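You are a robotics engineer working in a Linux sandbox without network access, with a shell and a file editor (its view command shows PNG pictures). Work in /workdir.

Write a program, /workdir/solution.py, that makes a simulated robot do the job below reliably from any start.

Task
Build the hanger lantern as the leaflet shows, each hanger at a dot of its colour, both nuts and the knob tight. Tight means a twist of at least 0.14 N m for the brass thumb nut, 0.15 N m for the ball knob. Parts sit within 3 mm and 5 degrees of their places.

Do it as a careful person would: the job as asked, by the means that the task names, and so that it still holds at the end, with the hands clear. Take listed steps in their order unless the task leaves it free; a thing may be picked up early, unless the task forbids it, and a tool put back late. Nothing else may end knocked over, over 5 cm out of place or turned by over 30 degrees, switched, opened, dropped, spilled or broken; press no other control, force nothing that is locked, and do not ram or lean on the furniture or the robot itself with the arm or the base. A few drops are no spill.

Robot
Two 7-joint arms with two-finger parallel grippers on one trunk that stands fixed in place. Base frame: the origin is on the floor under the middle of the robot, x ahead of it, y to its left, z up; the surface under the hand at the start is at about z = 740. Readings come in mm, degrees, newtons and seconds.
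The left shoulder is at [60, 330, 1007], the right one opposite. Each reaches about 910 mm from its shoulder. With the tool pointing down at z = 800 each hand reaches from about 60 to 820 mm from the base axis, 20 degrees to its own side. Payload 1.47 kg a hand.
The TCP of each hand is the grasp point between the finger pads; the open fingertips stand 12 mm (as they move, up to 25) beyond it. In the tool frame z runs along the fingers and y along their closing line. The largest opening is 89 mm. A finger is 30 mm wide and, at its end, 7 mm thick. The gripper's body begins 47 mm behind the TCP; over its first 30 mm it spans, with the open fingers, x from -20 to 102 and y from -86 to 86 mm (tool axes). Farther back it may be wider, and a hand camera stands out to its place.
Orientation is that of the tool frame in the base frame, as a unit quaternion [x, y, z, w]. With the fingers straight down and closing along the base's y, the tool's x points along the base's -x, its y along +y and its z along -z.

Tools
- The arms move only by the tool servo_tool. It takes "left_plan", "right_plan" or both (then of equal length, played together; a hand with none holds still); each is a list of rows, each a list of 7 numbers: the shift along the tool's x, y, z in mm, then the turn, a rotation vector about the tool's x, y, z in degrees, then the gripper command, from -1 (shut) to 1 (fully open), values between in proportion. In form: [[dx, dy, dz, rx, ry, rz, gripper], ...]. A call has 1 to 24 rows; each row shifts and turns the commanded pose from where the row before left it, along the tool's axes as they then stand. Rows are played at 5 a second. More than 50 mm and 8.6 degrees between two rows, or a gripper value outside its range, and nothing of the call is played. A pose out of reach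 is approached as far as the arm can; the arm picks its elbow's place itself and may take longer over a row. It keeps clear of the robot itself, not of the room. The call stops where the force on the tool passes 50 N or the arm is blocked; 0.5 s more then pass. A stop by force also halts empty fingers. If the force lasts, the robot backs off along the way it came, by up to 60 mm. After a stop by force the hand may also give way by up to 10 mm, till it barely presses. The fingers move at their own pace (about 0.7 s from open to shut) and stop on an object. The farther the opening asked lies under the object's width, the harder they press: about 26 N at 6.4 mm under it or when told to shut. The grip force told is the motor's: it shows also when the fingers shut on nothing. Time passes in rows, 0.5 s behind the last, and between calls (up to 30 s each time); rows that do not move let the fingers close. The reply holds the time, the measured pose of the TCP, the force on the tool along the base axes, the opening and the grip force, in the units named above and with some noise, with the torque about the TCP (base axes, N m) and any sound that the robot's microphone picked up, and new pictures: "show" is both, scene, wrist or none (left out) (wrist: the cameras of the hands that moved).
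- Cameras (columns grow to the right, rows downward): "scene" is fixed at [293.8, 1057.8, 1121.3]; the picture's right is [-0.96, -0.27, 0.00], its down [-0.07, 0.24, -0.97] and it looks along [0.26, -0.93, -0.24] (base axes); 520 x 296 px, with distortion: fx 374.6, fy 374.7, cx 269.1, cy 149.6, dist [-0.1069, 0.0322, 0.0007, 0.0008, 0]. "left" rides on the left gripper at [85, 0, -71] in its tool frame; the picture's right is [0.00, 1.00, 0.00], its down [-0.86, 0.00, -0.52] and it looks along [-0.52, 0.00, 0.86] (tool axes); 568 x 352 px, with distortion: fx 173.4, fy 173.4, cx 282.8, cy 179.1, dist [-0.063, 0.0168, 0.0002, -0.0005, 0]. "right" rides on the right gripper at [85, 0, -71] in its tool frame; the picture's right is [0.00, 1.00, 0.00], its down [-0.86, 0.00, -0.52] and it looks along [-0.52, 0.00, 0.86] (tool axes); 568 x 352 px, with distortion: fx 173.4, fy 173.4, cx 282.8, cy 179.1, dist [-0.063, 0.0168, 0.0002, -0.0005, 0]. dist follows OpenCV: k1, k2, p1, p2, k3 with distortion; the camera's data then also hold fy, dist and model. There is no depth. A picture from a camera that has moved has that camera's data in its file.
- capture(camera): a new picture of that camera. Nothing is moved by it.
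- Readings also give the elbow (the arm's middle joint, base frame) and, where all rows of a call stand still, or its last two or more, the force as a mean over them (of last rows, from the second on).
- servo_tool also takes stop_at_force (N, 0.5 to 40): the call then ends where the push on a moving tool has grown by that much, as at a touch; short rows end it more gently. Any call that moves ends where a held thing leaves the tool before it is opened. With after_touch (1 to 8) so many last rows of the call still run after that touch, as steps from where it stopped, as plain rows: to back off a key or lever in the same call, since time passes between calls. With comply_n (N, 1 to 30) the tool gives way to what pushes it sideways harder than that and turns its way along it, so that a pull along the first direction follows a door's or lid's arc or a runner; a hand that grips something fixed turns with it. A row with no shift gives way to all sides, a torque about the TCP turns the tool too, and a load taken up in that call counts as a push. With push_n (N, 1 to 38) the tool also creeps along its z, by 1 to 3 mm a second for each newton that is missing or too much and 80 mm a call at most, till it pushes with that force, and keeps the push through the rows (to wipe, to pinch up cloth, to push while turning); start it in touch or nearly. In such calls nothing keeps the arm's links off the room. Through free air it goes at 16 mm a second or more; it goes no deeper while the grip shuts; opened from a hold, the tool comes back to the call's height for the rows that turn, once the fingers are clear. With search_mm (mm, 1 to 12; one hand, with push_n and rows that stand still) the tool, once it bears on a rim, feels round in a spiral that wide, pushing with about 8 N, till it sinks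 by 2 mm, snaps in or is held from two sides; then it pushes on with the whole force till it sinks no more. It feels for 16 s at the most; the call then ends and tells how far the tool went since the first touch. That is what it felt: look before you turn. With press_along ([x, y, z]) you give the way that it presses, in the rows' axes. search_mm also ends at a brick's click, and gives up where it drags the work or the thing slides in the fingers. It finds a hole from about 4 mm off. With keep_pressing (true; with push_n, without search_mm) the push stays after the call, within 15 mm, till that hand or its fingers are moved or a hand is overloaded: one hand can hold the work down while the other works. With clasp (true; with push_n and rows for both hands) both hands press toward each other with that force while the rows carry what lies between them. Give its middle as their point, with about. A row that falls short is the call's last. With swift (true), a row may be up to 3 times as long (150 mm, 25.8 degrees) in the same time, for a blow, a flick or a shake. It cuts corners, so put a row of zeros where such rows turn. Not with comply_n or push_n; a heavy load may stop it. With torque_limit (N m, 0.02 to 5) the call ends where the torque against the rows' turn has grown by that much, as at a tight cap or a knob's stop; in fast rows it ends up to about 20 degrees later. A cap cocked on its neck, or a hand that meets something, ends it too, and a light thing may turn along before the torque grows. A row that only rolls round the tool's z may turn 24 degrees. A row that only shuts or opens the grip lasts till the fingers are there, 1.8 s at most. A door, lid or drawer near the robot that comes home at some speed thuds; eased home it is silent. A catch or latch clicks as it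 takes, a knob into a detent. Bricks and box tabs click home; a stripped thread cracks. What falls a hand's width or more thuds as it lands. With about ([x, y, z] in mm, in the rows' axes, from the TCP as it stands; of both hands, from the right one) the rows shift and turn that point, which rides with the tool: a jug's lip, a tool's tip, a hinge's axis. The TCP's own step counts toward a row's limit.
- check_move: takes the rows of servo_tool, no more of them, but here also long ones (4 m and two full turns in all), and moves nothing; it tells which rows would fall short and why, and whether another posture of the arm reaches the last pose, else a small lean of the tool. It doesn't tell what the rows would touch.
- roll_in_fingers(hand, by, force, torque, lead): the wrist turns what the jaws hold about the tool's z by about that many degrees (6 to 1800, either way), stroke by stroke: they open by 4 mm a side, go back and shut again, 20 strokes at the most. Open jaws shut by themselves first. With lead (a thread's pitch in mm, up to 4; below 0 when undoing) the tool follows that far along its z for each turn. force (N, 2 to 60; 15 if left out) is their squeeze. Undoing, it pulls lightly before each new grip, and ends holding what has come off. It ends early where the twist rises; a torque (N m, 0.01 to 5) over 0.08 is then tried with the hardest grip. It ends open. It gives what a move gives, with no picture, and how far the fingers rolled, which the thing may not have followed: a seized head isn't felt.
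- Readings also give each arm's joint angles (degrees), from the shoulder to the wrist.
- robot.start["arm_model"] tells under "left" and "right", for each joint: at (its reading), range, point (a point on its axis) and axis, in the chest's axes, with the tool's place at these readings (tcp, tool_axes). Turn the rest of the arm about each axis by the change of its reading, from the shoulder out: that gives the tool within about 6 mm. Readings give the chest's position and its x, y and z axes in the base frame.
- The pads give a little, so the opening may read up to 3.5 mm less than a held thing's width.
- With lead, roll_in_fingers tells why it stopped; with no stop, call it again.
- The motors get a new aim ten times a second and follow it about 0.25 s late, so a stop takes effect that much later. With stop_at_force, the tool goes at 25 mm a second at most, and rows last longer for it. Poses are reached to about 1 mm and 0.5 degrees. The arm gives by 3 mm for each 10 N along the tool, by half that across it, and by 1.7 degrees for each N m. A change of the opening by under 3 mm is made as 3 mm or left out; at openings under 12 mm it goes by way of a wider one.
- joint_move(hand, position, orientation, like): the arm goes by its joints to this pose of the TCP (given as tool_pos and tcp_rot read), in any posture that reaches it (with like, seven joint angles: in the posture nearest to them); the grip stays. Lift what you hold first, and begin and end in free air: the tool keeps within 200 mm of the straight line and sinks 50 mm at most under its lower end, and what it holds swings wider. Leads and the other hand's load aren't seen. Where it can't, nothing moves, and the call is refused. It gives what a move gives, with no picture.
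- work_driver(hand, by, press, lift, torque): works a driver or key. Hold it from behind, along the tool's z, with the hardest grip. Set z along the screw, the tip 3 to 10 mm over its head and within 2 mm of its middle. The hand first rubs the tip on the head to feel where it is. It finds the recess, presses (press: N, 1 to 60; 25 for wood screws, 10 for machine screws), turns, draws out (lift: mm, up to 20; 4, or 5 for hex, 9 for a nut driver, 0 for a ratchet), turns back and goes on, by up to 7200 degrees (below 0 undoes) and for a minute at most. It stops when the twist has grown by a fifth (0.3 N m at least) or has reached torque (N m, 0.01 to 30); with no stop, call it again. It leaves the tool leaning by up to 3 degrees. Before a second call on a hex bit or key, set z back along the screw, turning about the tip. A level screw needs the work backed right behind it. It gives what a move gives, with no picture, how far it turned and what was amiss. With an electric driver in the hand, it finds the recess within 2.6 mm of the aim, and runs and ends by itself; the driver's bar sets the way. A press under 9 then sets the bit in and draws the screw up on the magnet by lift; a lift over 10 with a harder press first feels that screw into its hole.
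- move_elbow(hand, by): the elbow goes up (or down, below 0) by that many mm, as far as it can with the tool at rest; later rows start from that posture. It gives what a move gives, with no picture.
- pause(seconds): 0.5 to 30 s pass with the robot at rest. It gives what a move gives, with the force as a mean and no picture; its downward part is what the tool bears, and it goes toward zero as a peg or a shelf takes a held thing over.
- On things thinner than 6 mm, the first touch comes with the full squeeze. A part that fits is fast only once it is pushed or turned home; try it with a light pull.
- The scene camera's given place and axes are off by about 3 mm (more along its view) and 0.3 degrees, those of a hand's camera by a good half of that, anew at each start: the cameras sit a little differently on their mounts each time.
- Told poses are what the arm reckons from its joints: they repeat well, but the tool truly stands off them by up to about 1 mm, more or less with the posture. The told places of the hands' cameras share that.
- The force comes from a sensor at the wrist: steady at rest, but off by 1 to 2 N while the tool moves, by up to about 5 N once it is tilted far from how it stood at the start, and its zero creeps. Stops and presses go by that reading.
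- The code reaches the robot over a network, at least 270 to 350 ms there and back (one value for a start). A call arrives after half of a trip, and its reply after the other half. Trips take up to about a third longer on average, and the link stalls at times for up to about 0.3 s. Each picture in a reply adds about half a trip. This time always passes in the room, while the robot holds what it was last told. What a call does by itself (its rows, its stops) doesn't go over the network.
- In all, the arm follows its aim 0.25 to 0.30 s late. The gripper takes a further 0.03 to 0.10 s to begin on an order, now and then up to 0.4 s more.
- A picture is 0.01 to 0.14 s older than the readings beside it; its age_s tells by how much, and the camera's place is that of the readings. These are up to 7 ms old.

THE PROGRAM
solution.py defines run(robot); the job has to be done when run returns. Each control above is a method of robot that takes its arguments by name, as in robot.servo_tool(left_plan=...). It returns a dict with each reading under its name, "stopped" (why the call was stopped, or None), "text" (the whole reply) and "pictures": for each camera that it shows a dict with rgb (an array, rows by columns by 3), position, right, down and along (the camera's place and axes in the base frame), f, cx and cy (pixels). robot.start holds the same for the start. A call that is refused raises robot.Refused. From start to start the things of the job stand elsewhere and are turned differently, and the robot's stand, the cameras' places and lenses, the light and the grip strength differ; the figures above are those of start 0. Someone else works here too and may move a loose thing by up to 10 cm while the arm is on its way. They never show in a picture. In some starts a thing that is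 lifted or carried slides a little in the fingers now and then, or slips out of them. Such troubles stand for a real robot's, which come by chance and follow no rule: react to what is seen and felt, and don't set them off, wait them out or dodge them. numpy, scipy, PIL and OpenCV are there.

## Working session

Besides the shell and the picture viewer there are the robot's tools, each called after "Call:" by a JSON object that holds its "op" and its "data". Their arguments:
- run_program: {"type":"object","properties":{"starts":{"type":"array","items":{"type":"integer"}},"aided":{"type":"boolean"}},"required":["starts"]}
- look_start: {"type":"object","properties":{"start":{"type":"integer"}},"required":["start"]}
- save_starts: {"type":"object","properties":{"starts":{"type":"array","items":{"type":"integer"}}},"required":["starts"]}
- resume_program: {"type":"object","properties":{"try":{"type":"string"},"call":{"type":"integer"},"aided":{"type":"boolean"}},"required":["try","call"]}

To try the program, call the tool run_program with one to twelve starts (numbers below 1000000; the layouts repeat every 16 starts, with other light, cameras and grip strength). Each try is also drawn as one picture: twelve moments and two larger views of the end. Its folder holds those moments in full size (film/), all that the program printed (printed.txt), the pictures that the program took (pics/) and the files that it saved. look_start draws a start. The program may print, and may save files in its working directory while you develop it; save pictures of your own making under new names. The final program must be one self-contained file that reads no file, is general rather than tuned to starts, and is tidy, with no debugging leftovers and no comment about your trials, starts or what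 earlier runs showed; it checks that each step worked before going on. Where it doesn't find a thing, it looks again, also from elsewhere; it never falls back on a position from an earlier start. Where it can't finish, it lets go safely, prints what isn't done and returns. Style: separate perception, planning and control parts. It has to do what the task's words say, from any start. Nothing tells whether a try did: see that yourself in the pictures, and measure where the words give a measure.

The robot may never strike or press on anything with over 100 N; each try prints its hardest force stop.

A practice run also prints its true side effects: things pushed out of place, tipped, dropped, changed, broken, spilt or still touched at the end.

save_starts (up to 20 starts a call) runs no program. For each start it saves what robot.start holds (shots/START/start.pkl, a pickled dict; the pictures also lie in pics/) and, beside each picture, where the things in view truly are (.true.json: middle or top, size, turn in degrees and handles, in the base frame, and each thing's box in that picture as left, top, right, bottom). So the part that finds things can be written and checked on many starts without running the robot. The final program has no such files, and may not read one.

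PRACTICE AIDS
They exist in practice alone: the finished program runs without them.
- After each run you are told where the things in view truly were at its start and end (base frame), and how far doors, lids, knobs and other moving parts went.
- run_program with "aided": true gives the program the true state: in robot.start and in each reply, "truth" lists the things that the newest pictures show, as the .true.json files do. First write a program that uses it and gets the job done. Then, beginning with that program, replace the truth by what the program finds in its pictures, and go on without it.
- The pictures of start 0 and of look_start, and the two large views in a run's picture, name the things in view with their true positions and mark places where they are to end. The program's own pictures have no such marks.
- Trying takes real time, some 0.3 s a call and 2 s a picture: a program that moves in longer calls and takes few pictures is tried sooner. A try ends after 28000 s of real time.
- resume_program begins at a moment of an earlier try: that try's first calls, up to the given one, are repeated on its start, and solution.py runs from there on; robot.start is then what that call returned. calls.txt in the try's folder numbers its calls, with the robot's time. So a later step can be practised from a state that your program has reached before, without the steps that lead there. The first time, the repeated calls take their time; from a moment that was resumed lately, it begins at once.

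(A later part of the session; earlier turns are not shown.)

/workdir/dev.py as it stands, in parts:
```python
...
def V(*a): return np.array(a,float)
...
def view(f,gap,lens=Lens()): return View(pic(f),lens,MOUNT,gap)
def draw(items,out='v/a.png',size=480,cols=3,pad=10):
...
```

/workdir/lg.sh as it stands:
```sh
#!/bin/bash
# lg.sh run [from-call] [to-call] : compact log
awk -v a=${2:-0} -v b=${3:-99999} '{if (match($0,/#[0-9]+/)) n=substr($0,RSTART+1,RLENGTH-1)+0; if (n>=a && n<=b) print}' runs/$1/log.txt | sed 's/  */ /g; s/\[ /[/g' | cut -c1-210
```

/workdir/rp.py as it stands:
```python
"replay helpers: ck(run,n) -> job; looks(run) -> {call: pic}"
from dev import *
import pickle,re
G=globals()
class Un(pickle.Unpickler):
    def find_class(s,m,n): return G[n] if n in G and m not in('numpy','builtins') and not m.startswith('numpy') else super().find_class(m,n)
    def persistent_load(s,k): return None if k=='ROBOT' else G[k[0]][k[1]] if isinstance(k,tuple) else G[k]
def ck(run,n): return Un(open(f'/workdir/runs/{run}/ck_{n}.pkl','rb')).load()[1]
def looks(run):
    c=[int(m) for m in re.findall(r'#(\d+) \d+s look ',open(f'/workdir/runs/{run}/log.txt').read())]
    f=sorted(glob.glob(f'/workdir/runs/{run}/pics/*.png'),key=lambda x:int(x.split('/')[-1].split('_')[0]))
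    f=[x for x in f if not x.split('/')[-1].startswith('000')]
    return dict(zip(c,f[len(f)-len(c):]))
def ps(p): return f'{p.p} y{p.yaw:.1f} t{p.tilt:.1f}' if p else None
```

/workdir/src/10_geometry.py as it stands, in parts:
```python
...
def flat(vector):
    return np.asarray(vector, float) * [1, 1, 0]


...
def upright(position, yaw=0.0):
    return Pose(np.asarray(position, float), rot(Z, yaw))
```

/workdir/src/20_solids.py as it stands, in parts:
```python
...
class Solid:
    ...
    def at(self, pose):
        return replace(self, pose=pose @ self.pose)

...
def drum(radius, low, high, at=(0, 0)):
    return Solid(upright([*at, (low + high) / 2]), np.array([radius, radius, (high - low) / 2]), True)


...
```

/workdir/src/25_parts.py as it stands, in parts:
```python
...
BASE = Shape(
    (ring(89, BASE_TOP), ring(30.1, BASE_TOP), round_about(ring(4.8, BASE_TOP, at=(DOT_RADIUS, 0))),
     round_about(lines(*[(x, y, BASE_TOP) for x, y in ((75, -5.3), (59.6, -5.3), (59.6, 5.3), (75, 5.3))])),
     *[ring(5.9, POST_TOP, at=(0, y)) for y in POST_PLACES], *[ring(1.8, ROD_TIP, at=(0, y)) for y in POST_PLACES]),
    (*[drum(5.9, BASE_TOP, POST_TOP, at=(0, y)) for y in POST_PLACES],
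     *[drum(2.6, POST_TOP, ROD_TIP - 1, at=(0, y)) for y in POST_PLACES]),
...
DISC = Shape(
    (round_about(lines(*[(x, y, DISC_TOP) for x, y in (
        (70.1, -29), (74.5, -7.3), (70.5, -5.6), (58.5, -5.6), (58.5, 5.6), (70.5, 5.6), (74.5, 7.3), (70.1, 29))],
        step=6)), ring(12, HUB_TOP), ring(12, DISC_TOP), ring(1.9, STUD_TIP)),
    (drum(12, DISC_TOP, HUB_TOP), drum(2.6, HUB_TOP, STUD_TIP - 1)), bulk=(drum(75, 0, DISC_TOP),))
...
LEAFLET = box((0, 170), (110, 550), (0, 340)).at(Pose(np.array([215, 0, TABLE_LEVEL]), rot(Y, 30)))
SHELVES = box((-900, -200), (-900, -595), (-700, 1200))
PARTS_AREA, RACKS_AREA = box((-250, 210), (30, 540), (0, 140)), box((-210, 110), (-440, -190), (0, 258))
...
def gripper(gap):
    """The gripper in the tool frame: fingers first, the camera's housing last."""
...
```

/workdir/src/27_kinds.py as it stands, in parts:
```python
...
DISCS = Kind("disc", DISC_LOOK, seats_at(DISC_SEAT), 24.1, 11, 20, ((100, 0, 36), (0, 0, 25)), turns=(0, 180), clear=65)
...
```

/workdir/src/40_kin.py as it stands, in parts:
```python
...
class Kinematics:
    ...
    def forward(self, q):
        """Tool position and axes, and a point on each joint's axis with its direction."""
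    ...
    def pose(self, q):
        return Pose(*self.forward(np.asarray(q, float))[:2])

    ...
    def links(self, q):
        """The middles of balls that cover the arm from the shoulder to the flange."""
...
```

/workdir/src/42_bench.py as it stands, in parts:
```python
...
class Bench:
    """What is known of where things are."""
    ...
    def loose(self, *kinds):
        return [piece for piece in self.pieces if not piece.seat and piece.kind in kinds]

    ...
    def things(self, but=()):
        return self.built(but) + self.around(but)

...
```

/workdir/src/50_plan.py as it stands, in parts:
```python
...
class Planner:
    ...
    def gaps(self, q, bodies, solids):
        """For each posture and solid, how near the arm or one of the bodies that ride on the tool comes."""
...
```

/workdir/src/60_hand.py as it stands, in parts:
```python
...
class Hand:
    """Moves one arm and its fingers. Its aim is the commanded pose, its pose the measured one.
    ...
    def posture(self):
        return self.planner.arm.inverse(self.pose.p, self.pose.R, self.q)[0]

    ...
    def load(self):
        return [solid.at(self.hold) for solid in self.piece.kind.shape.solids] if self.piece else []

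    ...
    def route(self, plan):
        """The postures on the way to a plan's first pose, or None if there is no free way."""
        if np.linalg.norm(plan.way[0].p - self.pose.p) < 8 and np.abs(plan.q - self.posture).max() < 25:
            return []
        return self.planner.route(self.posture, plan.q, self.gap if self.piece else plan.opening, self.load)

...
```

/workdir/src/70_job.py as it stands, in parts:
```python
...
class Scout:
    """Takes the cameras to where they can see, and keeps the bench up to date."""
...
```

```bash
cd /workdir && cat > t22.py <<'EOF'
from rp import *
st=pickle.load(open('shots/29/start.pkl','rb'));print(st['right_joint angles'],st['right_tool_pos'])
class R: start=st
b=Bench(upright(V(667,105,749)));b.unseen=[RACKS_AREA];L,H=Hand(R,'left',b),Hand(R,'right',b)
eye=Scout.RACK_EYES[0];pl=H.planner.looks(b.site@flat(eye),[-Z],eye[2],H.posture,H.opening)
for p in pl[:3]:
    r=H.route(p);print(round(p.cost,1),p.q.round(),p.way[0].p,[q.round() for q in r] if r is not None else None)
q=np.linspace(H.posture,pl[0].q,9);print(H.planner.arm.forward(q)[0].round())
EOF
python t22.py; for r in runs/023_start{17,19,20,21,22,23,24,25,26,27,31}; do awk '/ jm /{split($2,a,"s"); if (p!="" && a[1]-p>5) print FILENAME, $1, a[1]-p; } /#[0-9]+ [0-9]+s/{for(i=1;i<=NF;i++) if ($i ~ /^[0-9]+s$/) {p=$i+0; break}}' $r/log.txt; done | wc -l
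```

```text
[-47.5, -24.6, 5.2, 93.3, 2.3, 111.3, 138.0] [288.3, -514.9, 1244.3]
2.7 [ 30.  12.   0.  83. -12.  99. 140.] [ 496.59 -141.48 1075.51] [array([ 30.,  12.,   0.,  83., -12.,  99., 140.])]
3.0 [ 33.   4.   0.  94. -16.  93. 124.] [ 477.   -138.03 1075.5 ] [array([ 33.,   4.,   0.,  94., -16.,  93., 124.])]
3.5 [ 35.  -5.   0. 105. -19.  85. 108.] [ 457.41 -141.48 1075.51] [array([ 35.,  -5.,   0., 105., -19.,  85., 108.])]
[[ 288. -515. 1244.]
 [ 331. -500. 1230.]
 [ 373. -474. 1214.]
 [ 413. -439. 1195.]
 [ 448. -394. 1175.]
 [ 476. -340. 1152.]
 [ 494. -278. 1128.]
 [ 501. -212. 1103.]
 [ 497. -141. 1076.]]
46
```

View /workdir/runs/023_start29/film/11_48s.png

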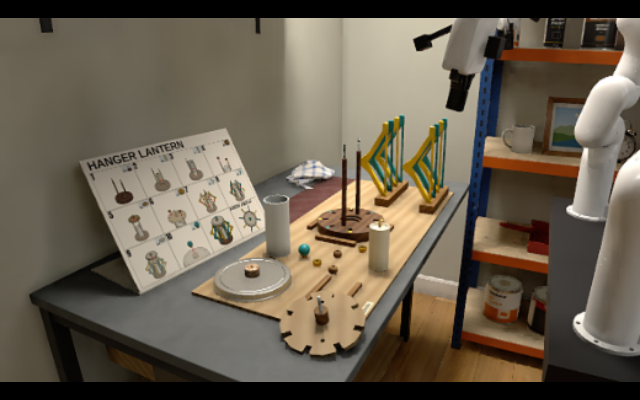

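Call:
{"op": "save_starts", "data": {"starts": [36,39,40,43,45,46,52,55,56,59,61,62,68,71,72,75,77,78,84,87]}}

```text
shots/36: start.pkl, pics/000_scene.true.json, pics/000_right.true.json, pics/000_left.true.json
shots/39: start.pkl, pics/000_scene.true.json, pics/000_right.true.json, pics/000_left.true.json
shots/40: start.pkl, pics/000_scene.true.json, pics/000_right.true.json, pics/000_left.true.json
shots/43: start.pkl, pics/000_scene.true.json, pics/000_right.true.json, pics/000_left.true.json
shots/45: start.pkl, pics/000_scene.true.json, pics/000_right.true.json, pics/000_left.true.json
shots/46: start.pkl, pics/000_scene.true.json, pics/000_right.true.json, pics/000_left.true.json
shots/52: start.pkl, pics/000_scene.true.json, pics/000_right.true.json, pics/000_left.true.json
shots/55: start.pkl, pics/000_scene.true.json, pics/000_right.true.json, pics/000_left.true.json
shots/56: start.pkl, pics/000_scene.true.json, pics/000_right.true.json, pics/000_left.true.json
shots/59: start.pkl, pics/000_scene.true.json, pics/000_right.true.json, pics/000_left.true.json
shots/61: start.pkl, pics/000_scene.true.json, pics/000_right.true.json, pics/000_left.true.json
shots/62: start.pkl, pics/000_scene.true.json, pics/000_right.true.json, pics/000_left.true.json
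shots/68: start.pkl, pics/000_scene.true.json, pics/000_right.true.json, pics/000_left.true.json
shots/71: start.pkl, pics/000_scene.true.json, pics/000_right.true.json, pics/000_left.true.json
shots/72: start.pkl, pics/000_scene.true.json, pics/000_right.true.json, pics/000_left.true.json
shots/75: start.pkl, pics/000_scene.true.json, pics/000_right.true.json, pics/000_left.true.json
shots/77: start.pkl, pics/000_scene.true.json, pics/000_right.true.json, pics/000_left.true.json
shots/78: start.pkl, pics/000_scene.true.json, pics/000_right.true.json, pics/000_left.true.json
shots/84: start.pkl, pics/000_scene.true.json, pics/000_right.true.json, pics/000_left.true.json
shots/87: start.pkl, pics/000_scene.true.json, pics/000_right.true.json, pics/000_left.true.json
```

Call:
{"op": "save_starts", "data": {"starts": [32,33,34,35,37,38,41,42,44,47,48,49,50,51,53,54,57,58,60,63]}}

```text
shots/32: start.pkl, pics/000_scene.true.json, pics/000_right.true.json, pics/000_left.true.json
shots/33: start.pkl, pics/000_scene.true.json, pics/000_right.true.json, pics/000_left.true.json
shots/34: start.pkl, pics/000_scene.true.json, pics/000_right.true.json, pics/000_left.true.json
shots/35: start.pkl, pics/000_scene.true.json, pics/000_right.true.json, pics/000_left.true.json
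shots/37: start.pkl, pics/000_scene.true.json, pics/000_right.true.json, pics/000_left.true.json
shots/38: start.pkl, pics/000_scene.true.json, pics/000_right.true.json, pics/000_left.true.json
shots/41: start.pkl, pics/000_scene.true.json, pics/000_right.true.json, pics/000_left.true.json
shots/42: start.pkl, pics/000_scene.true.json, pics/000_right.true.json, pics/000_left.true.json
shots/44: start.pkl, pics/000_scene.true.json, pics/000_right.true.json, pics/000_left.true.json
shots/47: start.pkl, pics/000_scene.true.json, pics/000_right.true.json, pics/000_left.true.json
shots/48: start.pkl, pics/000_scene.true.json, pics/000_right.true.json, pics/000_left.true.json
shots/49: start.pkl, pics/000_scene.true.json, pics/000_right.true.json, pics/000_left.true.json
shots/50: start.pkl, pics/000_scene.true.json, pics/000_right.true.json, pics/000_left.true.json
shots/51: start.pkl, pics/000_scene.true.json, pics/000_right.true.json, pics/000_left.true.json
shots/53: start.pkl, pics/000_scene.true.json, pics/000_right.true.json, pics/000_left.true.json
shots/54: start.pkl, pics/000_scene.true.json, pics/000_right.true.json, pics/000_left.true.json
shots/57: start.pkl, pics/000_scene.true.json, pics/000_right.true.json, pics/000_left.true.json
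shots/58: start.pkl, pics/000_scene.true.json, pics/000_right.true.json, pics/000_left.true.json
shots/60: start.pkl, pics/000_scene.true.json, pics/000_right.true.json, pics/000_left.true.json
shots/63: start.pkl, pics/000_scene.true.json, pics/000_right.true.json, pics/000_left.true.json
```

```bash
cd /workdir && cat > t23.py <<'EOF'
from rp import *
import os
BXY={0:(567,4),3:(567,4),1:(517,4),2:(617,54),12:(617,54),4:(667,104),11:(667,104),13:(667,104),5:(567,54),9:(567,54),6:(667,-46),7:(567,104),8:(567,104),14:(567,104),10:(567,-46),15:(567,-46)}
rows=[]
for s in sorted(int(x) for x in os.listdir('shots')):
    st=pickle.load(open(f'shots/{s}/start.pkl','rb'))
    class R: start=st
    b=Bench(upright(V(*BXY[s%16],749)));L,H=Hand(R,'left',b),Hand(R,'right',b)
    g=[h.planner.gaps(h.posture[None],gripper(89),[SHELVES.at(b.site),LEAFLET.at(b.site),RACKS_AREA.at(b.site)])[0] for h in (L,H)]
    other=[drum(60,z-60,z+60,at=(x,y)) for x,y,z in H.planner.arm.links(H.posture)]+[x.at(H.pose) for x in gripper(89)]
    go=L.planner.gaps(L.posture[None],gripper(89),other).min()
    rows.append([*L.pose.p,*H.pose.p,L.pose.tilt,H.pose.tilt,L.pose.yaw%360,H.pose.yaw%360])
    if min(g[0].min(),g[1].min(),go)<30: print(s,s%16,L.pose.p.round(),H.pose.p.round(),g[0].round(),g[1].round(),round(go),H.q.round())
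rows=np.array(rows);print(len(rows));print(np.percentile(rows,[0,10,50,90,100],axis=0).round())
print(rows[np.argsort(rows[:,4])[:8]].round())
EOF
python t23.py
```

```text
0 0 [ 454.   88. 1044.] [ 388. -253. 1058.] [30. 30. 30.] [ 7. 30. 30.] 30 [  64.  -37.  -37.  127.  -22.   84. -145.]
1 1 [ 379.   97. 1088.] [ 384. -258. 1094.] [30. 30. 30.] [-4. 30. 30.] 30 [  70.  -40.  -38.  121.  -24.   92. -142.]
2 2 [ 408.  219. 1061.] [ 405. -224. 1079.] [30. 30. 30.] [ 3. 30. 30.] 30 [  56.  -27.  -30.  120.  -13.   84. -150.]
3 3 [ 365.  142. 1143.] [ 338. -198. 1132.] [30. 30. 30.] [26. 30. 30.] 30 [  64.  -36.  -25.  118.  -14.   95. -138.]
4 4 [ 394.  243. 1116.] [ 362. -149. 1130.] [30. 30. 30.] [-32.  30.  30.] 30 [  64.  -26.  -24.  112.  -10.   92. -138.]
5 5 [ 432.  165. 1044.] [ 424. -186. 1041.] [30. 30. 30.] [-11.  30.  30.] 30 [  81.  -28.  -48.  121.  -21.   79. -139.]
6 6 [ 318.   38. 1148.] [ 380. -264. 1077.] [30. 30. 30.] [28. 30. 30.] 30 [  74.  -45.  -41.  125.  -27.   92. -139.]
7 7 [ 336.  201. 1141.] [ 377. -106. 1126.] [30. 30. 30.] [19. 30. 30.] 30 [  47.  -17.  -10.  108.   -3.   89. -142.]
8 8 [ 355.  166. 1143.] [ 365. -143. 1112.] [30. 30. 30.] [-26.  30.  30.] 30 [  60.  -25.  -22.  115.   -9.   88. -139.]
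9 9 [ 365.  142. 1106.] [ 410. -213. 1045.] [30. 30. 30.] [-4. 30. 30.] 30 [  63.  -28.  -36.  125.  -16.   79. -146.]
10 10 [ 388.   57. 1056.] [ 364. -286. 1129.] [30. 30. 30.] [21. 30. 30.] 30 [  76.  -48.  -38.  117.  -28.  102. -138.]
13 13 [ 354.  168. 1146.] [ 381.  -93. 1087.] [30. 30. 30.] [25. 30. 30.] 30 [  45.  -16.   -7.  113.   -2.   82. -142.]
14 14 [ 402.  230. 1106.] [ 371. -124. 1144.] [30. 30. 30.] [-2. 30. 30.] 30 [  58.  -20.  -19.  106.   -6.   92. -140.]
29 13 [ 412.  211. 1066.] [ 288. -515. 1244.] [30. 30. 30.] [-110.   30.   30.] 30 [-48. -25.   5.  93.   2. 111. 138.]
33 1 [ 386.   62. 1064.] [ 414. -207. 1048.] [30. 30. 30.] [20. 30. 30.] 30 [  80.  -33.  -47.  123.  -24.   82. -138.]
34 2 [ 432.  166. 1070.] [ 273. -532. 1240.] [30. 30. 30.] [-77.  30.  30.] 30 [-48. -25.   2.  94.   1. 110. 135.]
35 3 [ 462.  172. 1052.] [ 258. -547. 1080.] [30. 30. 30.] [-42.  30.  30.] 30 [-47. -36.  -1. 130.  -0.  86. 133.]
36 4 [ 362.  150. 1102.] [ 366. -138. 1088.] [30. 30. 30.] [-25.  30.  30.] 30 [  59.  -25.  -21.  119.   -9.   84. -139.]
37 5 [ 414.  206. 1047.] [ 418. -198. 1074.] [30. 30. 30.] [18. 30. 30.] 30 [  60.  -23.  -32.  118.  -12.   82. -148.]
38 6 [ 399.  544. 1070.] [ 234. -567. 1101.] [30. 30. 30.] [-11.  30.  30.] 30 [-49. -35.  -4. 126.  -2.  89. 129.]
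39 7 [ 365.  142. 1099.] [ 362. -149. 1083.] [30. 30. 30.] [-34.  30.  30.] 30 [  59.  -27.  -22.  122.  -10.   84. -139.]
40 8 [ 346.  184. 1129.] [ 379.  -98. 1091.] [30. 30. 30.] [22. 30. 30.] 30 [  46.  -16.   -8.  113.   -2.   83. -142.]
41 9 [ 362.  148. 1144.] [ 420. -192. 1041.] [30. 30. 30.] [19. 30. 30.] 30 [  61.  -22.  -33.  123.  -12.   76. -148.]
42 10 [ 319.   34. 1148.] [ 369. -279. 1112.] [30. 30. 30.] [21. 30. 30.] 30 [  75.  -47.  -39.  120.  -28.   99. -138.]
43 11 [ 478.  295. 1039.] [ 371. -127. 1107.] [30. 30. 30.] [-9. 30. 30.] 30 [  56.  -22.  -18.  114.   -7.   86. -140.]
44 12 [ 346.  182. 1134.] [ 354. -169. 1124.] [30. 30. 30.] [-2. 30. 30.] 30 [  64.  -30.  -25.  116.  -12.   92. -138.]
45 13 [ 334.  622. 1113.] [ 363. -149. 1124.] [30. 30. 30.] [-33.  30.  30.] 30 [  64.  -26.  -24.  113.  -10.   91. -138.]
46 14 [ 408.  219. 1084.] [ 374. -116. 1140.] [30. 30. 30.] [ 7. 30. 30.] 30 [  55.  -18.  -16.  106.   -5.   91. -141.]
49 1 [ 382.   87. 1129.] [ 408. -220. 1089.] [30. 30. 30.] [15. 30. 30.] 30 [  79.  -35.  -44.  117.  -23.   89. -139.]
50 2 [ 362.  148. 1141.] [ 429. -173. 1075.] [30. 30. 30.] [ 4. 30. 30.] 30 [  84.  -26.  -49.  114.  -19.   84. -140.]
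51 3 [ 375.  113. 1073.] [ 393. -245. 1105.] [30. 30. 30.] [-1. 30. 30.] 30 [  77.  -39.  -41.  117.  -25.   94. -139.]
52 4 [ 399.  234. 1069.] [ 362. -149. 1118.] [30. 30. 30.] [-26.  30.  30.] 30 [  57.  -25.  -20.  115.   -8.   89. -140.]
53 5 [ 360.  152. 1107.] [ 415. -204. 1090.] [30. 30. 30.] [ 9. 30. 30.] 30 [  63.  -25.  -34.  116.  -14.   85. -148.]
54 6 [ 318.   40. 1149.] [ 234. -567. 1070.] [30. 30. 30.] [-12.  30.  30.] 30 [-34. -38. -14. 132.  -8.  85. 136.]
55 7 [ 410.  214. 1048.] [ 438. -150. 1044.] [30. 30. 30.] [-6. 30. 30.] 30 [  73.  -16.  -41.  116.  -11.   76. -145.]
56 8 [ 427.  178. 1072.] [ 428. -178. 1071.] [30. 30. 30.] [-9. 30. 30.] 30 [  56.  -18.  -29.  116.   -9.   80. -149.]
58 10 [ 378.  103. 1071.] [ 232. -568. 1219.] [30. 30. 30.] [-13.  30.  30.] 30 [-46. -27.  -5. 100.  -2. 107. 129.]
59 11 [ 329.  627. 1096.] [ 368. -136. 1111.] [30. 30. 30.] [-22.  30.  30.] 30 [  61.  -24.  -22.  114.   -9.   88. -139.]
60 12 [ 419.  197. 1078.] [ 347. -182. 1121.] [30. 30. 30.] [-12.  30.  30.] 30 [  63.  -33.  -24.  118.  -13.   92. -138.]
61 13 [ 416.  202. 1042.] [ 440. -143. 1047.] [30. 30. 30.] [ 1. 30. 30.] 30 [  72.  -15.  -41.  115.  -10.   76. -145.]
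62 14 [ 356.  164. 1124.] [ 429. -174. 1070.] [30. 30. 30.] [-7. 30. 30.] 30 [  56.  -18.  -28.  116.   -8.   80. -149.]
68 4 [ 336.  203. 1132.] [ 372. -123. 1093.] [30. 30. 30.] [-8. 30. 30.] 30 [  57.  -21.  -18.  116.   -7.   84. -140.]
71 7 [ 365.  141. 1082.] [ 442. -138. 1062.] [30. 30. 30.] [18. 30. 30.] 30 [  61.  -12.  -31.  112.   -6.   78. -148.]
72 8 [ 350.  177. 1133.] [ 377. -107. 1148.] [30. 30. 30.] [16. 30. 30.] 30 [  54.  -16.  -15.  103.   -4.   92. -141.]
75 11 [ 390.  250. 1070.] [ 432. -165. 1039.] [30. 30. 30.] [-6. 30. 30.] 30 [  62.  -17.  -33.  119.   -9.   75. -148.]
77 13 [ 413.  210. 1058.] [ 288. -515. 1240.] [30. 30. 30.] [-110.   30.   30.] 30 [-46. -25.   4.  94.   2. 110. 138.]
78 14 [ 397.  238. 1061.] [ 435. -160. 1066.] [30. 30. 30.] [-2. 30. 30.] 30 [  62.  -16.  -32.  114.   -9.   79. -148.]
84 4 [ 404.  226. 1040.] [ 289. -514. 1239.] [30. 30. 30.] [-108.   30.   30.] 30 [-46. -25.   4.  95.   2. 110. 139.]
87 7 [ 426.  181. 1061.] [ 420. -196. 1088.] [30. 30. 30.] [-30.  30.  30.] 30 [  61.  -22.  -33.  115.  -12.   84. -148.]
57
[[ 318.   34. 1039.  232. -568. 1039.  180.  180.  180.  180.]
 [ 335.   63. 1047.  288. -515. 1045.  180.  180.  180.  180.]
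 [ 382.  166. 1082.  377. -182. 1089.  180.  180.  180.  180.]
 [ 429.  240. 1144.  436. -121. 1145.  180.  180.  180.  180.]
 [ 492.  627. 1149.  484.  -93. 1244.  180.  180.  180.  180.]]
[[ 378.  103. 1071.  232. -568. 1219.  180.  180.  180.  180.]
 [ 318.   40. 1149.  234. -567. 1070.  180.  180.  180.  180.]
 [ 399.  544. 1070.  234. -567. 1101.  180.  180.  180.  180.]
 [ 462.  172. 1052.  258. -547. 1080.  180.  180.  180.  180.]
 [ 432.  166. 1070.  273. -532. 1240.  180.  180.  180.  180.]
 [ 413.  210. 1058.  288. -515. 1240.  180.  180.  180.  180.]
 [ 412.  211. 1066.  288. -515. 1244.  180.  180.  180.  180.]
 [ 404.  226. 1040.  289. -514. 1239.  180.  180.  180.  180.]]
```

```bash
cd /workdir && for s in 17 19 20 22 23 24 25 26 27 31; do echo "== $s: $(grep -c SLID runs/023_start$s/log.txt) SLID;" $(grep -E "^==|HEIGHT|Trying|SEARCH.*140" runs/023_start$s/log.txt | sed -E 's/== #([0-9]+) [0-9]+s add/| \1/; s/ *HEIGHT//; s/.*SEARCH.*/S140/; s/Trying.*/RETRY/' | tr '\n' ' '); done; ./lg.sh 023_start22 84 104 | grep -v " jm\| play" | head -30; echo; ./lg.sh 023_start23 84 125 | grep -v " jm\| play\|hold\|lantern" | head -44
```

```text
== 17: 1 SLID; S140 S140 | 26 candle -2.1 | 51 sleeve 3.9 6.8 6.5 6.6 5.9 5.9 6.3 6.2 6.3 -0.1 | 115 bead 0.4 | 139 bead S140 S140 0.2 | 176 disc 18.8 19.5 17.8 18.8 18.2 -2.0
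== 19: 0 SLID; S140 S140 | 27 candle -2.1 | 51 sleeve 0.1 | 78 bead 1.0 | 101 bead 0.0 | 125 disc -0.8
== 20: 0 SLID; S140 S140 | 27 candle -1.9 | 52 sleeve 0.4 | 80 bead 0.7 | 103 bead 0.7 | 126 disc 20.1 20.2 20.3 20.5 20.4 20.5 20.5 20.7 20.3 20.5 20.8 20.7 -0.0 RETRY | 199 disc 20.5 20.5 20.4 20.2 20.3 20.5 20.5 20.5 20.9 20.9 20.6 20.1 0.0 RETRY | 271 disc 20.7 20.6 20.6 20.5 20.8 21.0 20.9 20.9 20.9 21.1 21.4 20.9 -0.3 RETRY | 343 disc 20.6 20.6 20.9 20.8 20.7 20.8 20.7 21.0 20.9 20.9 21.1 20.8 -0.4
== 22: 0 SLID; S140 S140 | 27 candle -2.3 | 52 sleeve 0.4 | 79 bead 1.2 | 103 bead S140 S140 S140 S140 RETRY | 144 bead 34.8 35.3 37.9 -1.0 | 182 disc -0.8
== 23: 0 SLID; S140 S140 | 26 candle -2.2 | 51 sleeve 0.3 | 82 bead RETRY | 90 bead S140 0.8 | 115 bead 0.8 | 138 disc 0.1
== 24: 0 SLID; S140 S140 | 27 candle -2.2 | 52 sleeve 0.1 | 81 bead RETRY | 84 bead 0.7 | 105 bead 36.2 36.1 1.3 | 136 disc -0.2
== 25: 1 SLID; S140 S140 | 27 candle S140 -1.6 | 58 sleeve 0.0 | 86 bead 0.9 | 110 bead -0.7 | 133 disc -0.0
== 26: 0 SLID; S140 S140 | 27 candle -2.3 | 52 sleeve -0.0 | 80 bead 34.9 36.8 36.7 0.5 | 118 bead -0.4 | 141 disc -0.6
== 27: 0 SLID; S140 S140 | 27 candle -2.2 | 52 sleeve -0.1 | 80 bead -1.4 | 105 bead -0.3 | 128 disc 22.7 20.4 20.2 20.5 20.2 20.5 20.7 20.7 20.6 21.0 21.1 20.9 0.1 RETRY | 201 disc 21.0 21.0 21.0 21.1 21.4 21.2 21.2 21.3 20.8 21.5 21.8 21.8 0.2 RETRY | 273 disc 0.7
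== 31: 0 SLID; S140 S140 | 27 candle -2.0 | 51 sleeve 0.1 | 79 bead 0.6 | 102 bead 0.2 | 125 disc -1.1
 #86 192s look left off [-0.2 -0.1 0.4]
 SEARCH wood 2 [505. 50.3 749.4] 30 3.4s 
 0.53 [504.8 58.1 750.1] y0.0 t0.0
 PLAN left az0 l16 c24 [34, 14, 0, 131, -22, 24, 53] 1.7s
 - #86 192s take bead
 #88 200s look left off [-0.3 0.2 0.1]
 measure bead [505.4 58.2 750.5] y0.0 t0.0 d [0.6 0. 0.5] like 0.50
 truth wooden bead [505.0, 58.0, 757.0] 160.0 0 [749.0, 765.0]
 #93 208s look left off [-0.2 -0.5 0.1]
 hold [-7.4 -0.1 29.6] d [0.6 -0.1 0.1] rot [-0. -0.1 0. ] sup 0.48 world [505.8 57.7 788.4] y0.0 t0.1
 truth wooden bead [505.0, 57.0, 795.0] 160.0 0 [787.0, 803.0]
 - #93 208s bring
 PLAN left az-30 l16 c10 [35, 52, 0, 32, -1, 80, 5] 0.3s
 #96 214s look left off [0.1 -0.2 0.5]
 hold [-7.7 -0. 29.5] d [0.3 -0. -0. ] rot [-0. -0.5 -0. ] sup 0.51 world [667.7 -90.6 1009.4] y-30.2 t0.5
 truth wooden bead [667.0, -91.0, 1015.0] 130.0 0 [1007.0, 1023.0]
 #98 217s look left off [-0.5 -0.1 0.1]
 hold [-7.6 -0. 29.5] d [0.4 -0. -0. ] rot [-0. -0.5 0. ] sup 0.50 world [667.4 -90.3 996.5] y-30.2 t0.2
 truth wooden bead [667.0, -90.0, 1003.0] 130.0 0 [994.0, 1011.0]
 - #98 217s lower
 #100 224s TOUCH23 l p[666.6 -89.8 987.3] e[0.1 0.2 -0. ] F[0.1 -0.6 0.8] Tz0.02 gap20.7
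 HEIGHT 1.2
 - #102 228s confirm bead 0
 #103 228s look left off [-0. 0.2 0.1]
 measure bead [667.3 -90.5 955.9] y-30.1 t0.1 d [-0.5 0.2 0.2] like 0.26
 truth wooden bead [667.0, -91.0, 963.0] 130.0 0 [955.0, 971.0]
== #103 228s add bead

 #85 195s look left off [-0.7 -0.2 -0.1]
 #88 200s look left off [-0.6 -0.3 0.3]
 SEARCH wood 2 [448.1 157.3 749.4] 30 0.7s 
 0.46 [448. 156.8 749. ] y0.0 t0.0
 PLAN left az-30 l5 c14 [24, 2, 0, 143, 1, 30, -7] 2.1s
 - #88 200s take bead
 #90 206s look left off [0.2 0.3 0.3]
 measure bead None d None like 0.00
Trying again, as the bead is no longer where it was.
== #90 206s add bead
 #92 209s look left off [-0.5 0. 0.3]
 #94 213s look left off [-0.8 0. 0.5]
 SEARCH wood 2 [448. 156.8 749.4] 30 5.1s
 SEARCH wood 2 [448. 156.8 749.4] 140 0.8s 
 0.51 [465.8 252.1 749.1] y0.0 t0.0
 #96 222s look left off [-0.6 -0.4 0.1]
 #98 225s look left off [-0.1 -0.7 -0.5]
 SEARCH wood 2 [465.8 252.1 749.4] 30 0.7s 
 0.51 [465.5 252.2 749.5] y0.0 t0.0
 PLAN left az-15 l-0 c8 [11, 3, 0, 140, 0, 37, -4] 1.3s
 - #98 225s take bead
 #100 229s look left off [-0. -0. 0.8]
 measure bead [466.1 252.3 749.6] y-0.0 t0.0 d [0.6 0.1 0.1] like 0.40
 truth wooden bead [444.0, 295.0, 757.0] -121.0 0 [749.0, 765.0]
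 truth wooden bead [466.0, 253.0, 757.0] 114.0 0 [749.0, 765.0]
 #105 237s look left off [-0.6 -0.2 -0.1]
 truth wooden bead [444.0, 295.0, 757.0] -121.0 0 [749.0, 765.0]
 truth wooden bead [465.0, 253.0, 795.0] 114.0 0 [787.0, 803.0]
 - #105 237s bring
 PLAN left az-30 l0 c3 [28, 20, 0, 80, 0, 80, -2] 0.5s
 #108 244s look left off [-0.5 0.9 -0.2]
 truth wooden bead [567.0, 60.0, 1015.0] 99.0 0 [1007.0, 1023.0]
 #110 247s look left off [0.5 0.6 0. ]
 truth wooden bead [566.0, 60.0, 1003.0] 99.0 0 [995.0, 1011.0]
 - #110 247s lower
 #112 255s TOUCH23 l p[566.4 58.6 982.7] e[-0.1 -0.5 0.1] F[-0.1 0. 0.7] Tz0.02 gap20.7
 HEIGHT 0.8
 - #114 258s confirm bead 0
 #115 258s look left off [0. 0. 0.1]
 measure bead [565.5 58.9 954.8] y-15.4 t0.1 d [-0.4 0.1 0.2] like 0.34
 truth wooden bead [567.0, 59.0, 963.0] 99.0 0 [955.0, 971.0]
== #115 258s add bead
 #119 265s look left off [-0.7 0.5 -0. ]
 #121 268s look left off [0. 0.1 0.1]
```

```bash
cd /workdir && ./lg.sh 023_start22 103 182 | grep -v " jm\| play\|look left\|^ hold" | cut -c1-150 | head -64; echo; ./lg.sh 023_start20 126 156 | cut -c1-170
```

```text
 measure bead [667.3 -90.5 955.9] y-30.1 t0.1 d [-0.5 0.2 0.2] like 0.26
 truth wooden bead [667.0, -91.0, 963.0] 130.0 0 [955.0, 971.0]
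== #103 228s add bead
 SEARCH wood 1 [497.8 105.3 749.4] 130 3.6s 
 0.31 [369. 81.5 750.1] y-120.0 t90.0
 SEARCH wood 2 [369. 81.5 749.4] 30 7.1s
 SEARCH wood 2 [369. 81.5 749.4] 140 6.6s
 SEARCH wood 1 [497.8 255.3 749.4] 130 3.0s
 SEARCH wood 1 [497.9 405.3 749.4] 130 3.1s 
 0.32 [435.9 263.9 751.4] y16.2 t90.0
 SEARCH wood 2 [435.9 263.9 749.4] 30 6.8s
 SEARCH wood 2 [435.9 263.9 749.4] 140 5.0s 
 0.32 [440.8 177.1 761.1] y-35.3 t90.0
 SEARCH wood 2 [440.8 177.1 749.4] 30 6.6s
 SEARCH wood 2 [440.8 177.1 749.4] 140 6.2s 
 0.31 [425.5 71.4 758.9] y52.0 t90.0
 SEARCH wood 2 [425.5 71.4 749.4] 30 5.0s
 SEARCH wood 2 [425.5 71.4 749.4] 140 5.2s
 SEARCH wood 1 [647.9 405.2 749.4] 130 2.8s
 SEARCH wood 1 [647.8 255.2 749.4] 130 2.4s
 SEARCH wood 1 [647.8 125.2 749.4] 130 2.6s
 SEARCH wood 1 [797.8 125.1 749.4] 130 3.0s 
 0.44 [848.3 127.3 751.5] y-61.2 t90.0
 SEARCH wood 2 [848.3 127.3 749.4] 30 1.6s 
 0.46 [843.9 120.2 751.8] y176.0 t90.0
 PLAN left az-4 l35 c22 [15, 56, 0, 72, -21, 18, 30] 0.8s
 - #142 360s take bead
 measure bead None d None like -0.00
 truth wooden bead [865.0, 92.0, 751.0] 80.0 90 [736.0, 765.0]
Trying again, as the bead is no longer where it was.
== #144 365s add bead
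 SEARCH wood 2 [843.9 120.2 749.4] 30 5.8s 
 0.40 [872.8 91.8 752. ] y171.7 t90.0
 SEARCH wood 2 [872.8 91.8 749.4] 30 1.7s 
 0.44 [857.2 93.7 751.5] y172.3 t90.0
 PLAN left az-8 l35 c23 [17, 61, 0, 64, -15, 21, 21] 0.8s
 - #152 388s take bead
 measure bead [857.3 93.6 751.6] y172.3 t90.0 d [0. -0.2 0.1] like 0.35
 truth wooden bead [865.0, 92.0, 751.0] 80.0 90 [736.0, 765.0]
 truth wooden bead [866.0, 92.0, 789.0] 83.0 90 [774.0, 803.0]
 - #159 402s bring
 PLAN left az75 l-55 c6 [10, 47, 0, 54, 55, 88, 78] 0.3s
 REFUSED joint_move it found no way there; nothing moved
 truth wooden bead [667.0, 0.0, 1017.0] -161.0 179 [1009.0, 1025.0]
 truth wooden bead [668.0, 0.0, 1003.0] -160.0 179 [995.0, 1012.0]
 - #165 412s lower
 #167 416s TOUCH23 l p[673.6 23.8 1005.4] e[0. 0.3 -0. ] F[0. 0.1 0.8] Tz-0.03 gap20.7
 HEIGHT 34.8
 truth wooden bead [667.0, 0.0, 1002.0] -160.0 179 [994.0, 1011.0]
 #171 421s TOUCH24 l p[673.6 23.8 1005.2] e[-0.3 0.3 0.1] F[-0.1 0.3 0.2] Tz-0.02 gap20.7
 HEIGHT 35.3
 truth wooden bead [667.0, -1.0, 1002.0] -160.0 179 [994.0, 1010.0]
 #175 426s TOUCH23 l p[674.1 22.1 1006.8] e[0.5 -0.2 0.1] F[0.1 -0.8 0.9] Tz-0.02 gap20.7
 HEIGHT 37.9
 truth wooden bead [667.0, -2.0, 1001.0] -160.0 179 [993.0, 1009.0]
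 #179 435s TOUCH24 l p[674.3 25.6 971. ] e[-0.1 -0.3 0. ] F[0.1 -0.7 1.3] Tz-0.01 gap20.7
 HEIGHT -1.0
 - #181 439s confirm bead 0
 measure bead [667.6 1.7 955.9] y-104.8 t0.2 d [0.1 0.4 -0.4] like 0.15
 truth wooden bead [668.0, 2.0, 963.0] -160.0 180 [955.0, 971.0]
== #182 439s add disc

 #126 253s look left off [-0.2 -0.2 -0.2]
 lantern [666.7 104.8 749.8] y0.1 t0.1 top [667. 105. 989.8] play [0. 0.] 0.0 sup 0.58
 measure bead [666.6 150.8 956. ] y-14.9 t0.1 d [-0.3 -0.2 0.3] like 0.32
 truth wooden bead [667.0, 151.0, 963.0] -85.0 0 [955.0, 971.0]
== #126 253s add disc
 #127 255s play1 l p[666.7 150.2 1027.4] e[-0.2 -0.2 -0.6] F[0.4 -0.2 -0.2] Tz0.02 gap38.8
 #128 256s jm l p[667.1 209.7 1037.2] e[0.4 -0.5 -0.2] F[0. -0.2 -0.3] Tz0.02 gap38.8 q [11, 31, 0, 63, 0, 86, 71]
 #129 259s jm l p[618.5 457.3 905.2] e[0.8 -0.4 0.5] F[0.2 -0.1 -0.1] Tz0.00 gap38.8 q [-12, 45, -1, 61, 1, 96, 63]
 #130 259s look left off [1. -0.2 1.1]
 #131 263s jm l p[618.2 448.3 905.4] e[0.5 -0.1 0.7] F[0.4 0.2 -0.2] Tz0.04 gap38.8 q [-9, 41, 1, 66, -9, 92, -83]
 #132 263s look left off [0.5 -0.5 0.9]
 SEARCH wood 2 [566.5 453.1 749.2] 30 1.0s 
 0.60 [567.2 452.9 758.1] y0.0 t0.3
 PLAN left az15 l5 c6 [-14, 13, 0, 120, 0, 42, 1] 0.9s
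 - #132 263s take disc
 #133 268s jm l p[562. 451.6 860.5] e[0.1 -0.2 0.5] F[0. -0.2 0.2] Tz0.01 gap38.8 q [-13, 13, -1, 120, 1, 42, 1]
 #134 268s look left off [0.3 -0.5 0.7]
 measure disc [567. 452.7 757.6] y0.0 t0.3 d [-0.2 -0.2 -0.5] like 0.62
 truth slotted disc [567.0, 453.0, 790.0] -90.0 0 [757.0, 823.0]
 #135 271s play1 l p[561.4 451.2 859.2] e[0. -0.5 -0.3] F[-0.1 -0.3 0. ] Tz0.01 gap38.8
 #136 274s play13 l p[566.5 452.6 794.6] e[-0.4 -0.2 -0.1] F[0.2 0.2 0.1] Tz0.00 gap38.8
 #137 275s play1 l p[566.5 452.8 794.6] e[-0.4 -0. -0.1] F[-0.6 0.1 0.6] Tz0.04 gap23.9
 #138 277s play4 l p[566.8 453.2 832.8] e[-0.1 0.3 0. ] F[0.2 0.1 -0.7] Tz0.00 gap23.9
 #139 277s look left off [-0.2 0.2 0.6]
 hold [-2.5 -0.1 37. ] d [0.2 -0.1 0.1] rot [0. -0.2 0.1] sup 0.56 world [567.4 453.2 796.2] y-0.0 t0.3
 truth slotted disc [568.0, 453.0, 828.0] -90.0 0 [795.0, 861.0]
 - #139 277s bring
 PLAN left az15 l5 c3 [28, 15, 0, 87, -4, 75, 44] 0.3s
 #140 281s jm l p[506.4 109.1 1055.2] e[-0.5 -0.4 0.3] F[-0.1 -0.5 -0.9] Tz0.01 gap23.9 q [13, 0, 14, 103, -4, 73, 44]
 #141 282s jm l p[569.7 78.3 1044.8] e[-0. -0.3 -0.1] F[-0.2 -0.2 -1.1] Tz0.01 gap23.9 q [28, 15, 0, 87, -4, 75, 44]
 #141 282s play0 l p[569.7 78.3 1044.8] e[-0. -0.3 -0.1] F[-0.2 -0.2 -1.1] Tz0.01 gap23.9
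 #142 282s look left off [-0.4 -0.4 0.4]
 hold [-2.4 -0. 36.9] d [0.3 -0. 0. ] rot [-0. -0.1 0.1] sup 0.63 world [570.1 78.3 1008.3] y0.3 t0.2
 truth slotted disc [571.0, 79.0, 1040.0] -90.0 0 [1007.0, 1074.0]
 lantern [666.5 104.4 749.3] y0.1 t0.0 top [666.5 104.5 989.3] play [0. 0.] 0.0 sup 0.62
 #143 288s play21 l p[665.5 104.1 1033.4] e[-0.2 -0.1 0.1] F[-0.1 -0.3 -1.3] Tz0.01 gap23.9
 #144 288s look left off [-0.3 0.3 0.1]
 hold [-2.4 -0. 36.9] d [0.3 -0. 0. ] rot [0. -0.1 0.1] sup 0.61 world [666.2 104.6 996.5] y0.3 t0.2
 truth slotted disc [666.0, 105.0, 1029.0] -90.0 0 [995.0, 1062.0]
 lantern [666.3 106.7 749.3] y-1.1 t0.0 top [666.3 106.7 989.3] play [0. 0.] 0.0 sup 0.45
 - #144 288s lower
 #145 291s play1 l p[665.4 106.7 1032.4] e[-0.1 0.2 0. ] F[0. 0. -0.9] Tz0.01 gap23.9
 #146 292s TOUCH16 l p[665.4 106.4 1028.4] e[-0.1 -0.1 -0. ] F[0.3 -0.4 0.3] Tz0.02 gap23.9
 HEIGHT 20.1
 #147 294s play1 l p[665.3 106.5 1032.1] e[-0.1 0. -0.3] F[-0.1 -0.3 -0.9] Tz0.02 gap23.9
 #148 294s look left off [-0.1 -0.1 -0. ]
 hold [-2.4 -0. 36.9] d [0. 0. -0.1] rot [-0.1 -0. -0. ] sup 0.61 world [666.2 106.5 995.3] y-1.2 t0.3
 truth slotted disc [666.0, 107.0, 1028.0] -91.0 0 [995.0, 1061.0]
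 lantern [665.8 107. 749.3] y-1.6 t0.0 top [665.8 107. 989.3] play [0. 0.] 0.0 sup 0.46
 #149 296s play1 l p[664.7 106.8 1032.6] e[-0.2 0. 0.4] F[-0.1 -0.3 -0.8] Tz0.00 gap23.9
 #150 298s TOUCH15 l p[664.9 106.5 1028.5] e[-0. -0.3 0.1] F[0.3 -0.1 0.2] Tz0.01 gap23.9
 HEIGHT 20.2
 #151 299s play1 l p[664.7 106.6 1032.2] e[-0.2 -0.2 -0. ] F[0.1 0.1 -1. ] Tz0.01 gap23.9
 #152 299s look left off [-0.4 0.2 0.3]
 hold [-2.4 -0. 36.9] d [0. -0. -0.2] rot [0. -0. -0.] sup 0.60 world [665.3 107.1 995.5] y-1.6 t0.2
 truth slotted disc [666.0, 107.0, 1027.0] -92.0 0 [994.0, 1061.0]
 lantern [665.6 107.6 749.2] y-1.8 t0.0 top [665.6 107.7 989.2] play [0. 0.] 0.0 sup 0.46
 #153 301s play1 l p[663.3 107.2 1032.2] e[0.1 0.1 0. ] F[0.1 -0.1 -0.9] Tz0.01 gap23.9
 #154 303s TOUCH15 l p[663.3 107. 1028.5] e[0.1 -0.1 -0.1] F[-0.1 -0.1 0.7] Tz0.01 gap23.9
 HEIGHT 20.3
 #155 304s play1 l p[663.1 106.9 1031.9] e[-0.2 -0.2 -0.3] F[-0.1 -0.2 -1. ] Tz0.00 gap23.9
 #156 304s look left off [-0.2 -0.2 0.1]
 hold [-2.4 -0. 36.9] d [0. -0. -0.3] rot [-0. 0. 0.] sup 0.60 world [663.9 107. 995.3] y-1.7 t0.3
 truth slotted disc [664.0, 107.0, 1028.0] -92.0 0 [995.0, 1061.0]
 lantern [665.7 107.3 749.2] y-1.9 t0.0 top [665.8 107.3 989.2] play [0. 0.] 0.0 sup 0.46
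```

```bash
cd /workdir && ./lg.sh 023_start17 60 115 | grep -v " jm\| play\|look left" | cut -c1-130 | head -34; echo ...; ./lg.sh 023_start17 188 220 | grep -v " jm\| play\|look left" | cut -c1-130 | head -24;  echo; grep -B3 -A3 SLID runs/023_start{17,25}/log.txt | sed 's/  */ /g' | cut -c15-170
```

```text
 measure sleeve [617.3 209.6 748.9] y0.0 t0.0 d [0.1 -0.2 -0.7] like 0.51
 truth frosted sleeve [617.0, 210.0, 816.0] -90.0 0 [749.0, 884.0]
 hold [-109.4 -0.5 42. ] d [0.2 -0.5 0. ] rot [0. -0.1 0.3] sup 0.67 world [617.2 209.4 787. ] y-0.2 t0.4
 truth frosted sleeve [617.0, 210.0, 854.0] -90.0 0 [787.0, 922.0]
 - #66 145s bring
 PLAN left az-0 l78 c23 [74, 20, 0, 133, 81, -72, -27] 0.9s
 hold [-109.9 -0.5 41.3] d [-0.2 -0.5 -0.7] rot [0. -1.4 0.2] sup 0.39 world [436.5 4.6 892.1] y74.7 t1.1
 truth frosted sleeve [440.0, 5.0, 960.0] -14.0 3 [890.0, 1029.0]
 hold [-109.6 -0.2 41.7] d [0. -0.2 -0.3] rot [0. -0.9 0.1] sup 0.38 world [516.5 3.6 892.3] y74.9 t0.6
 truth frosted sleeve [518.0, 4.0, 960.0] -14.0 2 [891.0, 1028.0]
 hold [-109.2 -0.2 41.8] d [0.4 -0.2 -0.2] rot [-0. -0.6 0.2] sup 0.34 world [516.1 4.3 784.9] y74.3 t0.2
 truth frosted sleeve [519.0, 5.0, 852.0] -14.0 3 [783.0, 921.0]
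 - #74 167s lower
 #76 172s TOUCH9 l p[497.5 6.5 890.4] e[-0.1 -0.3 0.1] F[-0.1 -0.3 -0.2] Tz0.03 gap57.4
 HEIGHT 3.9
 hold [-108.3 -0.4 42.1] d [-1.1 -0.1 0.7] rot [-0.4 -0.8 0.1] sup 0.46 world [517.3 5.6 782.3] y72.8 t0.6
 truth frosted sleeve [519.0, 6.0, 849.0] -15.0 2 [780.0, 917.0]
 #80 177s TOUCH9 l p[495.4 4.5 891.5] e[-0.3 -0.5 -0.1] F[0.3 -0.3 0.1] Tz0.04 gap57.4
 HEIGHT 6.8
 hold [-108.8 -0.8 43.5] d [0.3 -0.4 1.3] rot [0.1 0.2 0.2] sup 0.46 world [517.8 4.8 779.5] y75.0 t0.1
 truth frosted sleeve [518.0, 5.0, 847.0] -13.0 2 [778.0, 915.0]
 #84 182s TOUCH8 l p[493.6 4.7 891.9] e[0.2 0.1 -0.1] F[0.2 0.1 0.2] Tz-0.02 gap57.4
 HEIGHT 6.5
 SLID
 hold [-109.1 -0.4 40.2] d [0.1 0.3 -3.5] rot [3.9 -2. -0.8] sup 0.58 world [512.4 4.5 780.2] y79.0 t1.9
 truth frosted sleeve [516.0, 5.0, 847.0] -13.0 2 [778.0, 916.0]
 #88 187s TOUCH9 l p[495.4 6.1 891.3] e[-0.4 0.1 -0.1] F[0. -0.2 -0.1] Tz0.02 gap57.4
 HEIGHT 6.6
 hold [-109.8 -0.5 41.3] d [-0. -0. 1.1] rot [-0. 0. 0.] sup 0.60 world [518.6 4.7 779.9] y75.3 t0.3
 truth frosted sleeve [519.0, 5.0, 848.0] -17.0 0 [780.0, 915.0]
 #92 192s TOUCH9 l p[492.9 4.7 891.5] e[-0.4 -0.2 -0.1] F[0. -0.2 0.5] Tz0.02 gap57.4
 HEIGHT 5.9
 hold [-109.8 -0.3 41.3] d [-0.1 0.2 -0. ] rot [-0. -0. -0.1] sup 0.59 world [515.8 3.4 780.9] y75.3 t0.3
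 truth frosted sleeve [516.0, 4.0, 849.0] -17.0 0 [781.0, 916.0]
...
 hold [-0.1 0.1 36.1] d [-0.3 0.1 0.3] rot [-0.1 0.1 -0.2] sup 0.55 world [417.1 352.6 796. ] y-0.1 t0.2
 truth slotted disc [417.0, 353.0, 828.0] -90.0 0 [795.0, 861.0]
 - #189 374s bring
 PLAN left az-0 l-0 c3 [42, 1, 0, 104, 0, 76, 42] 0.2s
 hold [-0. 0.1 36. ] d [-0.2 0.1 0.2] rot [-0.1 0. -0.2] sup 0.65 world [417.7 6.5 1007. ] y-0.1 t0.3
 truth slotted disc [418.0, 7.0, 1039.0] -90.0 0 [1006.0, 1072.0]
 hold [0. 0.1 36. ] d [-0.2 0.1 0.2] rot [-0.2 0.1 -0.2] sup 0.65 world [517.6 5.4 995.6] y-0.1 t0.3
 truth slotted disc [518.0, 6.0, 1028.0] -90.0 0 [995.0, 1061.0]
 - #194 386s lower
 #196 390s TOUCH15 l p[517.8 5.2 1026.4] e[0.7 0.6 -0. ] F[-0.6 0.1 -1.1] Tz0.01 gap23.9
 HEIGHT 18.8
 hold [0. 0.1 36. ] d [0. 0. 1.2] rot [0.1 0. -0. ] sup 0.65 world [516.9 4.3 996.4] y-0.1 t0.2
 truth slotted disc [517.0, 5.0, 1029.0] -90.0 0 [996.0, 1062.0]
 #200 396s TOUCH15 l p[517.5 4. 1027.5] e[0.3 -0.3 0.1] F[-0.7 0.1 0.2] Tz0.01 gap23.9
 HEIGHT 19.5
 hold [0. 0.1 36. ] d [-0. -0. 0.5] rot [-0. -0. -0.] sup 0.65 world [517. 3.9 996.5] y-0.1 t0.3
 truth slotted disc [517.0, 4.0, 1029.0] -90.0 0 [996.0, 1062.0]
 #204 401s TOUCH16 l p[516.1 5.1 1026.2] e[0.5 0.2 -0.1] F[0.3 0.1 -1.4] Tz-0.03 gap23.9
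 HEIGHT 17.8
 hold [0. 0.1 36. ] d [0. 0. 2.2] rot [0. 0. 0.] sup 0.66 world [515.9 4.7 997.4] y-0.1 t0.3
 truth slotted disc [516.0, 5.0, 1030.0] -90.0 0 [996.0, 1063.0]
 #208 407s TOUCH16 l p[519. 5.2 1027.6] e[0.1 0.3 -0. ] F[-0.5 0.2 0. ] Tz0.02 gap23.9
 HEIGHT 18.8
 hold [0. 0.1 35.9] d [-0. -0. 1.2] rot [0. -0.1 0. ] sup 0.65 world [518.9 4.9 997. ] y-0.1 t0.2

17/log.txt- HEIGHT 6.5
17/log.txt- #85 183s play1 l p[493.6 4.8 895. ] e[ 0.2 0.2 -0.4] F[-0.2 -0.1 -0.7] Tz0.00 gap57.4
17/log.txt- #86 183s look left off [-0.1 -0.2 -0.6]
17/log.txt: SLID
17/log.txt- hold [-109.1 -0.4 40.2] d [ 0.1 0.3 -3.5] rot [ 3.9 -2. -0.8] sup 0.58 world [512.4 4.5 780.2] y79.0 t1.9
17/log.txt- truth frosted sleeve [516.0, 5.0, 847.0] -13.0 2 [778.0, 916.0]
17/log.txt- lantern [517.1 4.7 748.5] y0.2 t0.1 top [517.4 4.8 988.5] play [0. 0.] 0.0 sup 0.41

25/log.txt- #46 109s play1 l p[421.7 203.6 819.1] e[-0.1 0.1 -0.1] F[-0.2 -0.3 0.1] Tz-0.04 gap45.0
25/log.txt- #47 111s play4 l p[422.2 203.1 857.7] e[ 0.4 -0.4 0.5] F[-0.6 -0.2 -0.8] Tz-0.08 gap45.0
25/log.txt- #48 111s look left off [ 0.1 -0.1 0.4]
25/log.txt: SLID
25/log.txt- hold [-59.7 0.2 66.9] d [-13. 0.2 9.6] rot [-0.1 -0. -0.1] sup 0.71 world [427.4 223. 770.3] y-0.2 t0.2
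25/log.txt- truth battery candle [427.0, 223.0, 822.0] -176.0 0 [772.0, 872.0]
25/log.txt- - #48 111s bring
```

```bash
cd /workdir && cat > t24.py <<'EOF'
from rp import *
run='023_start20';L=looks(run);j=ck(run,126);b=j.bench;it=[]
d=b.loose(DISCS)[0];b.pieces.remove(d)
for n,p in ((142,upright(V(570.1,78.3,1008.3),.3)),(144,upright(V(666.2,104.6,996.5),.3))):
    v=view(L[n],23.9,j.left.lens);held=[s.at(p) for s in DISC.solids]
    it.append((v,[(BASE,upright(V(666.5,104.4,749.3),.1),b.things([BASE])+held),(DISC,p,[])]))
draw(it,size=640,pad=15,cols=2)
EOF
python t24.py
```

```text
(no output)
```

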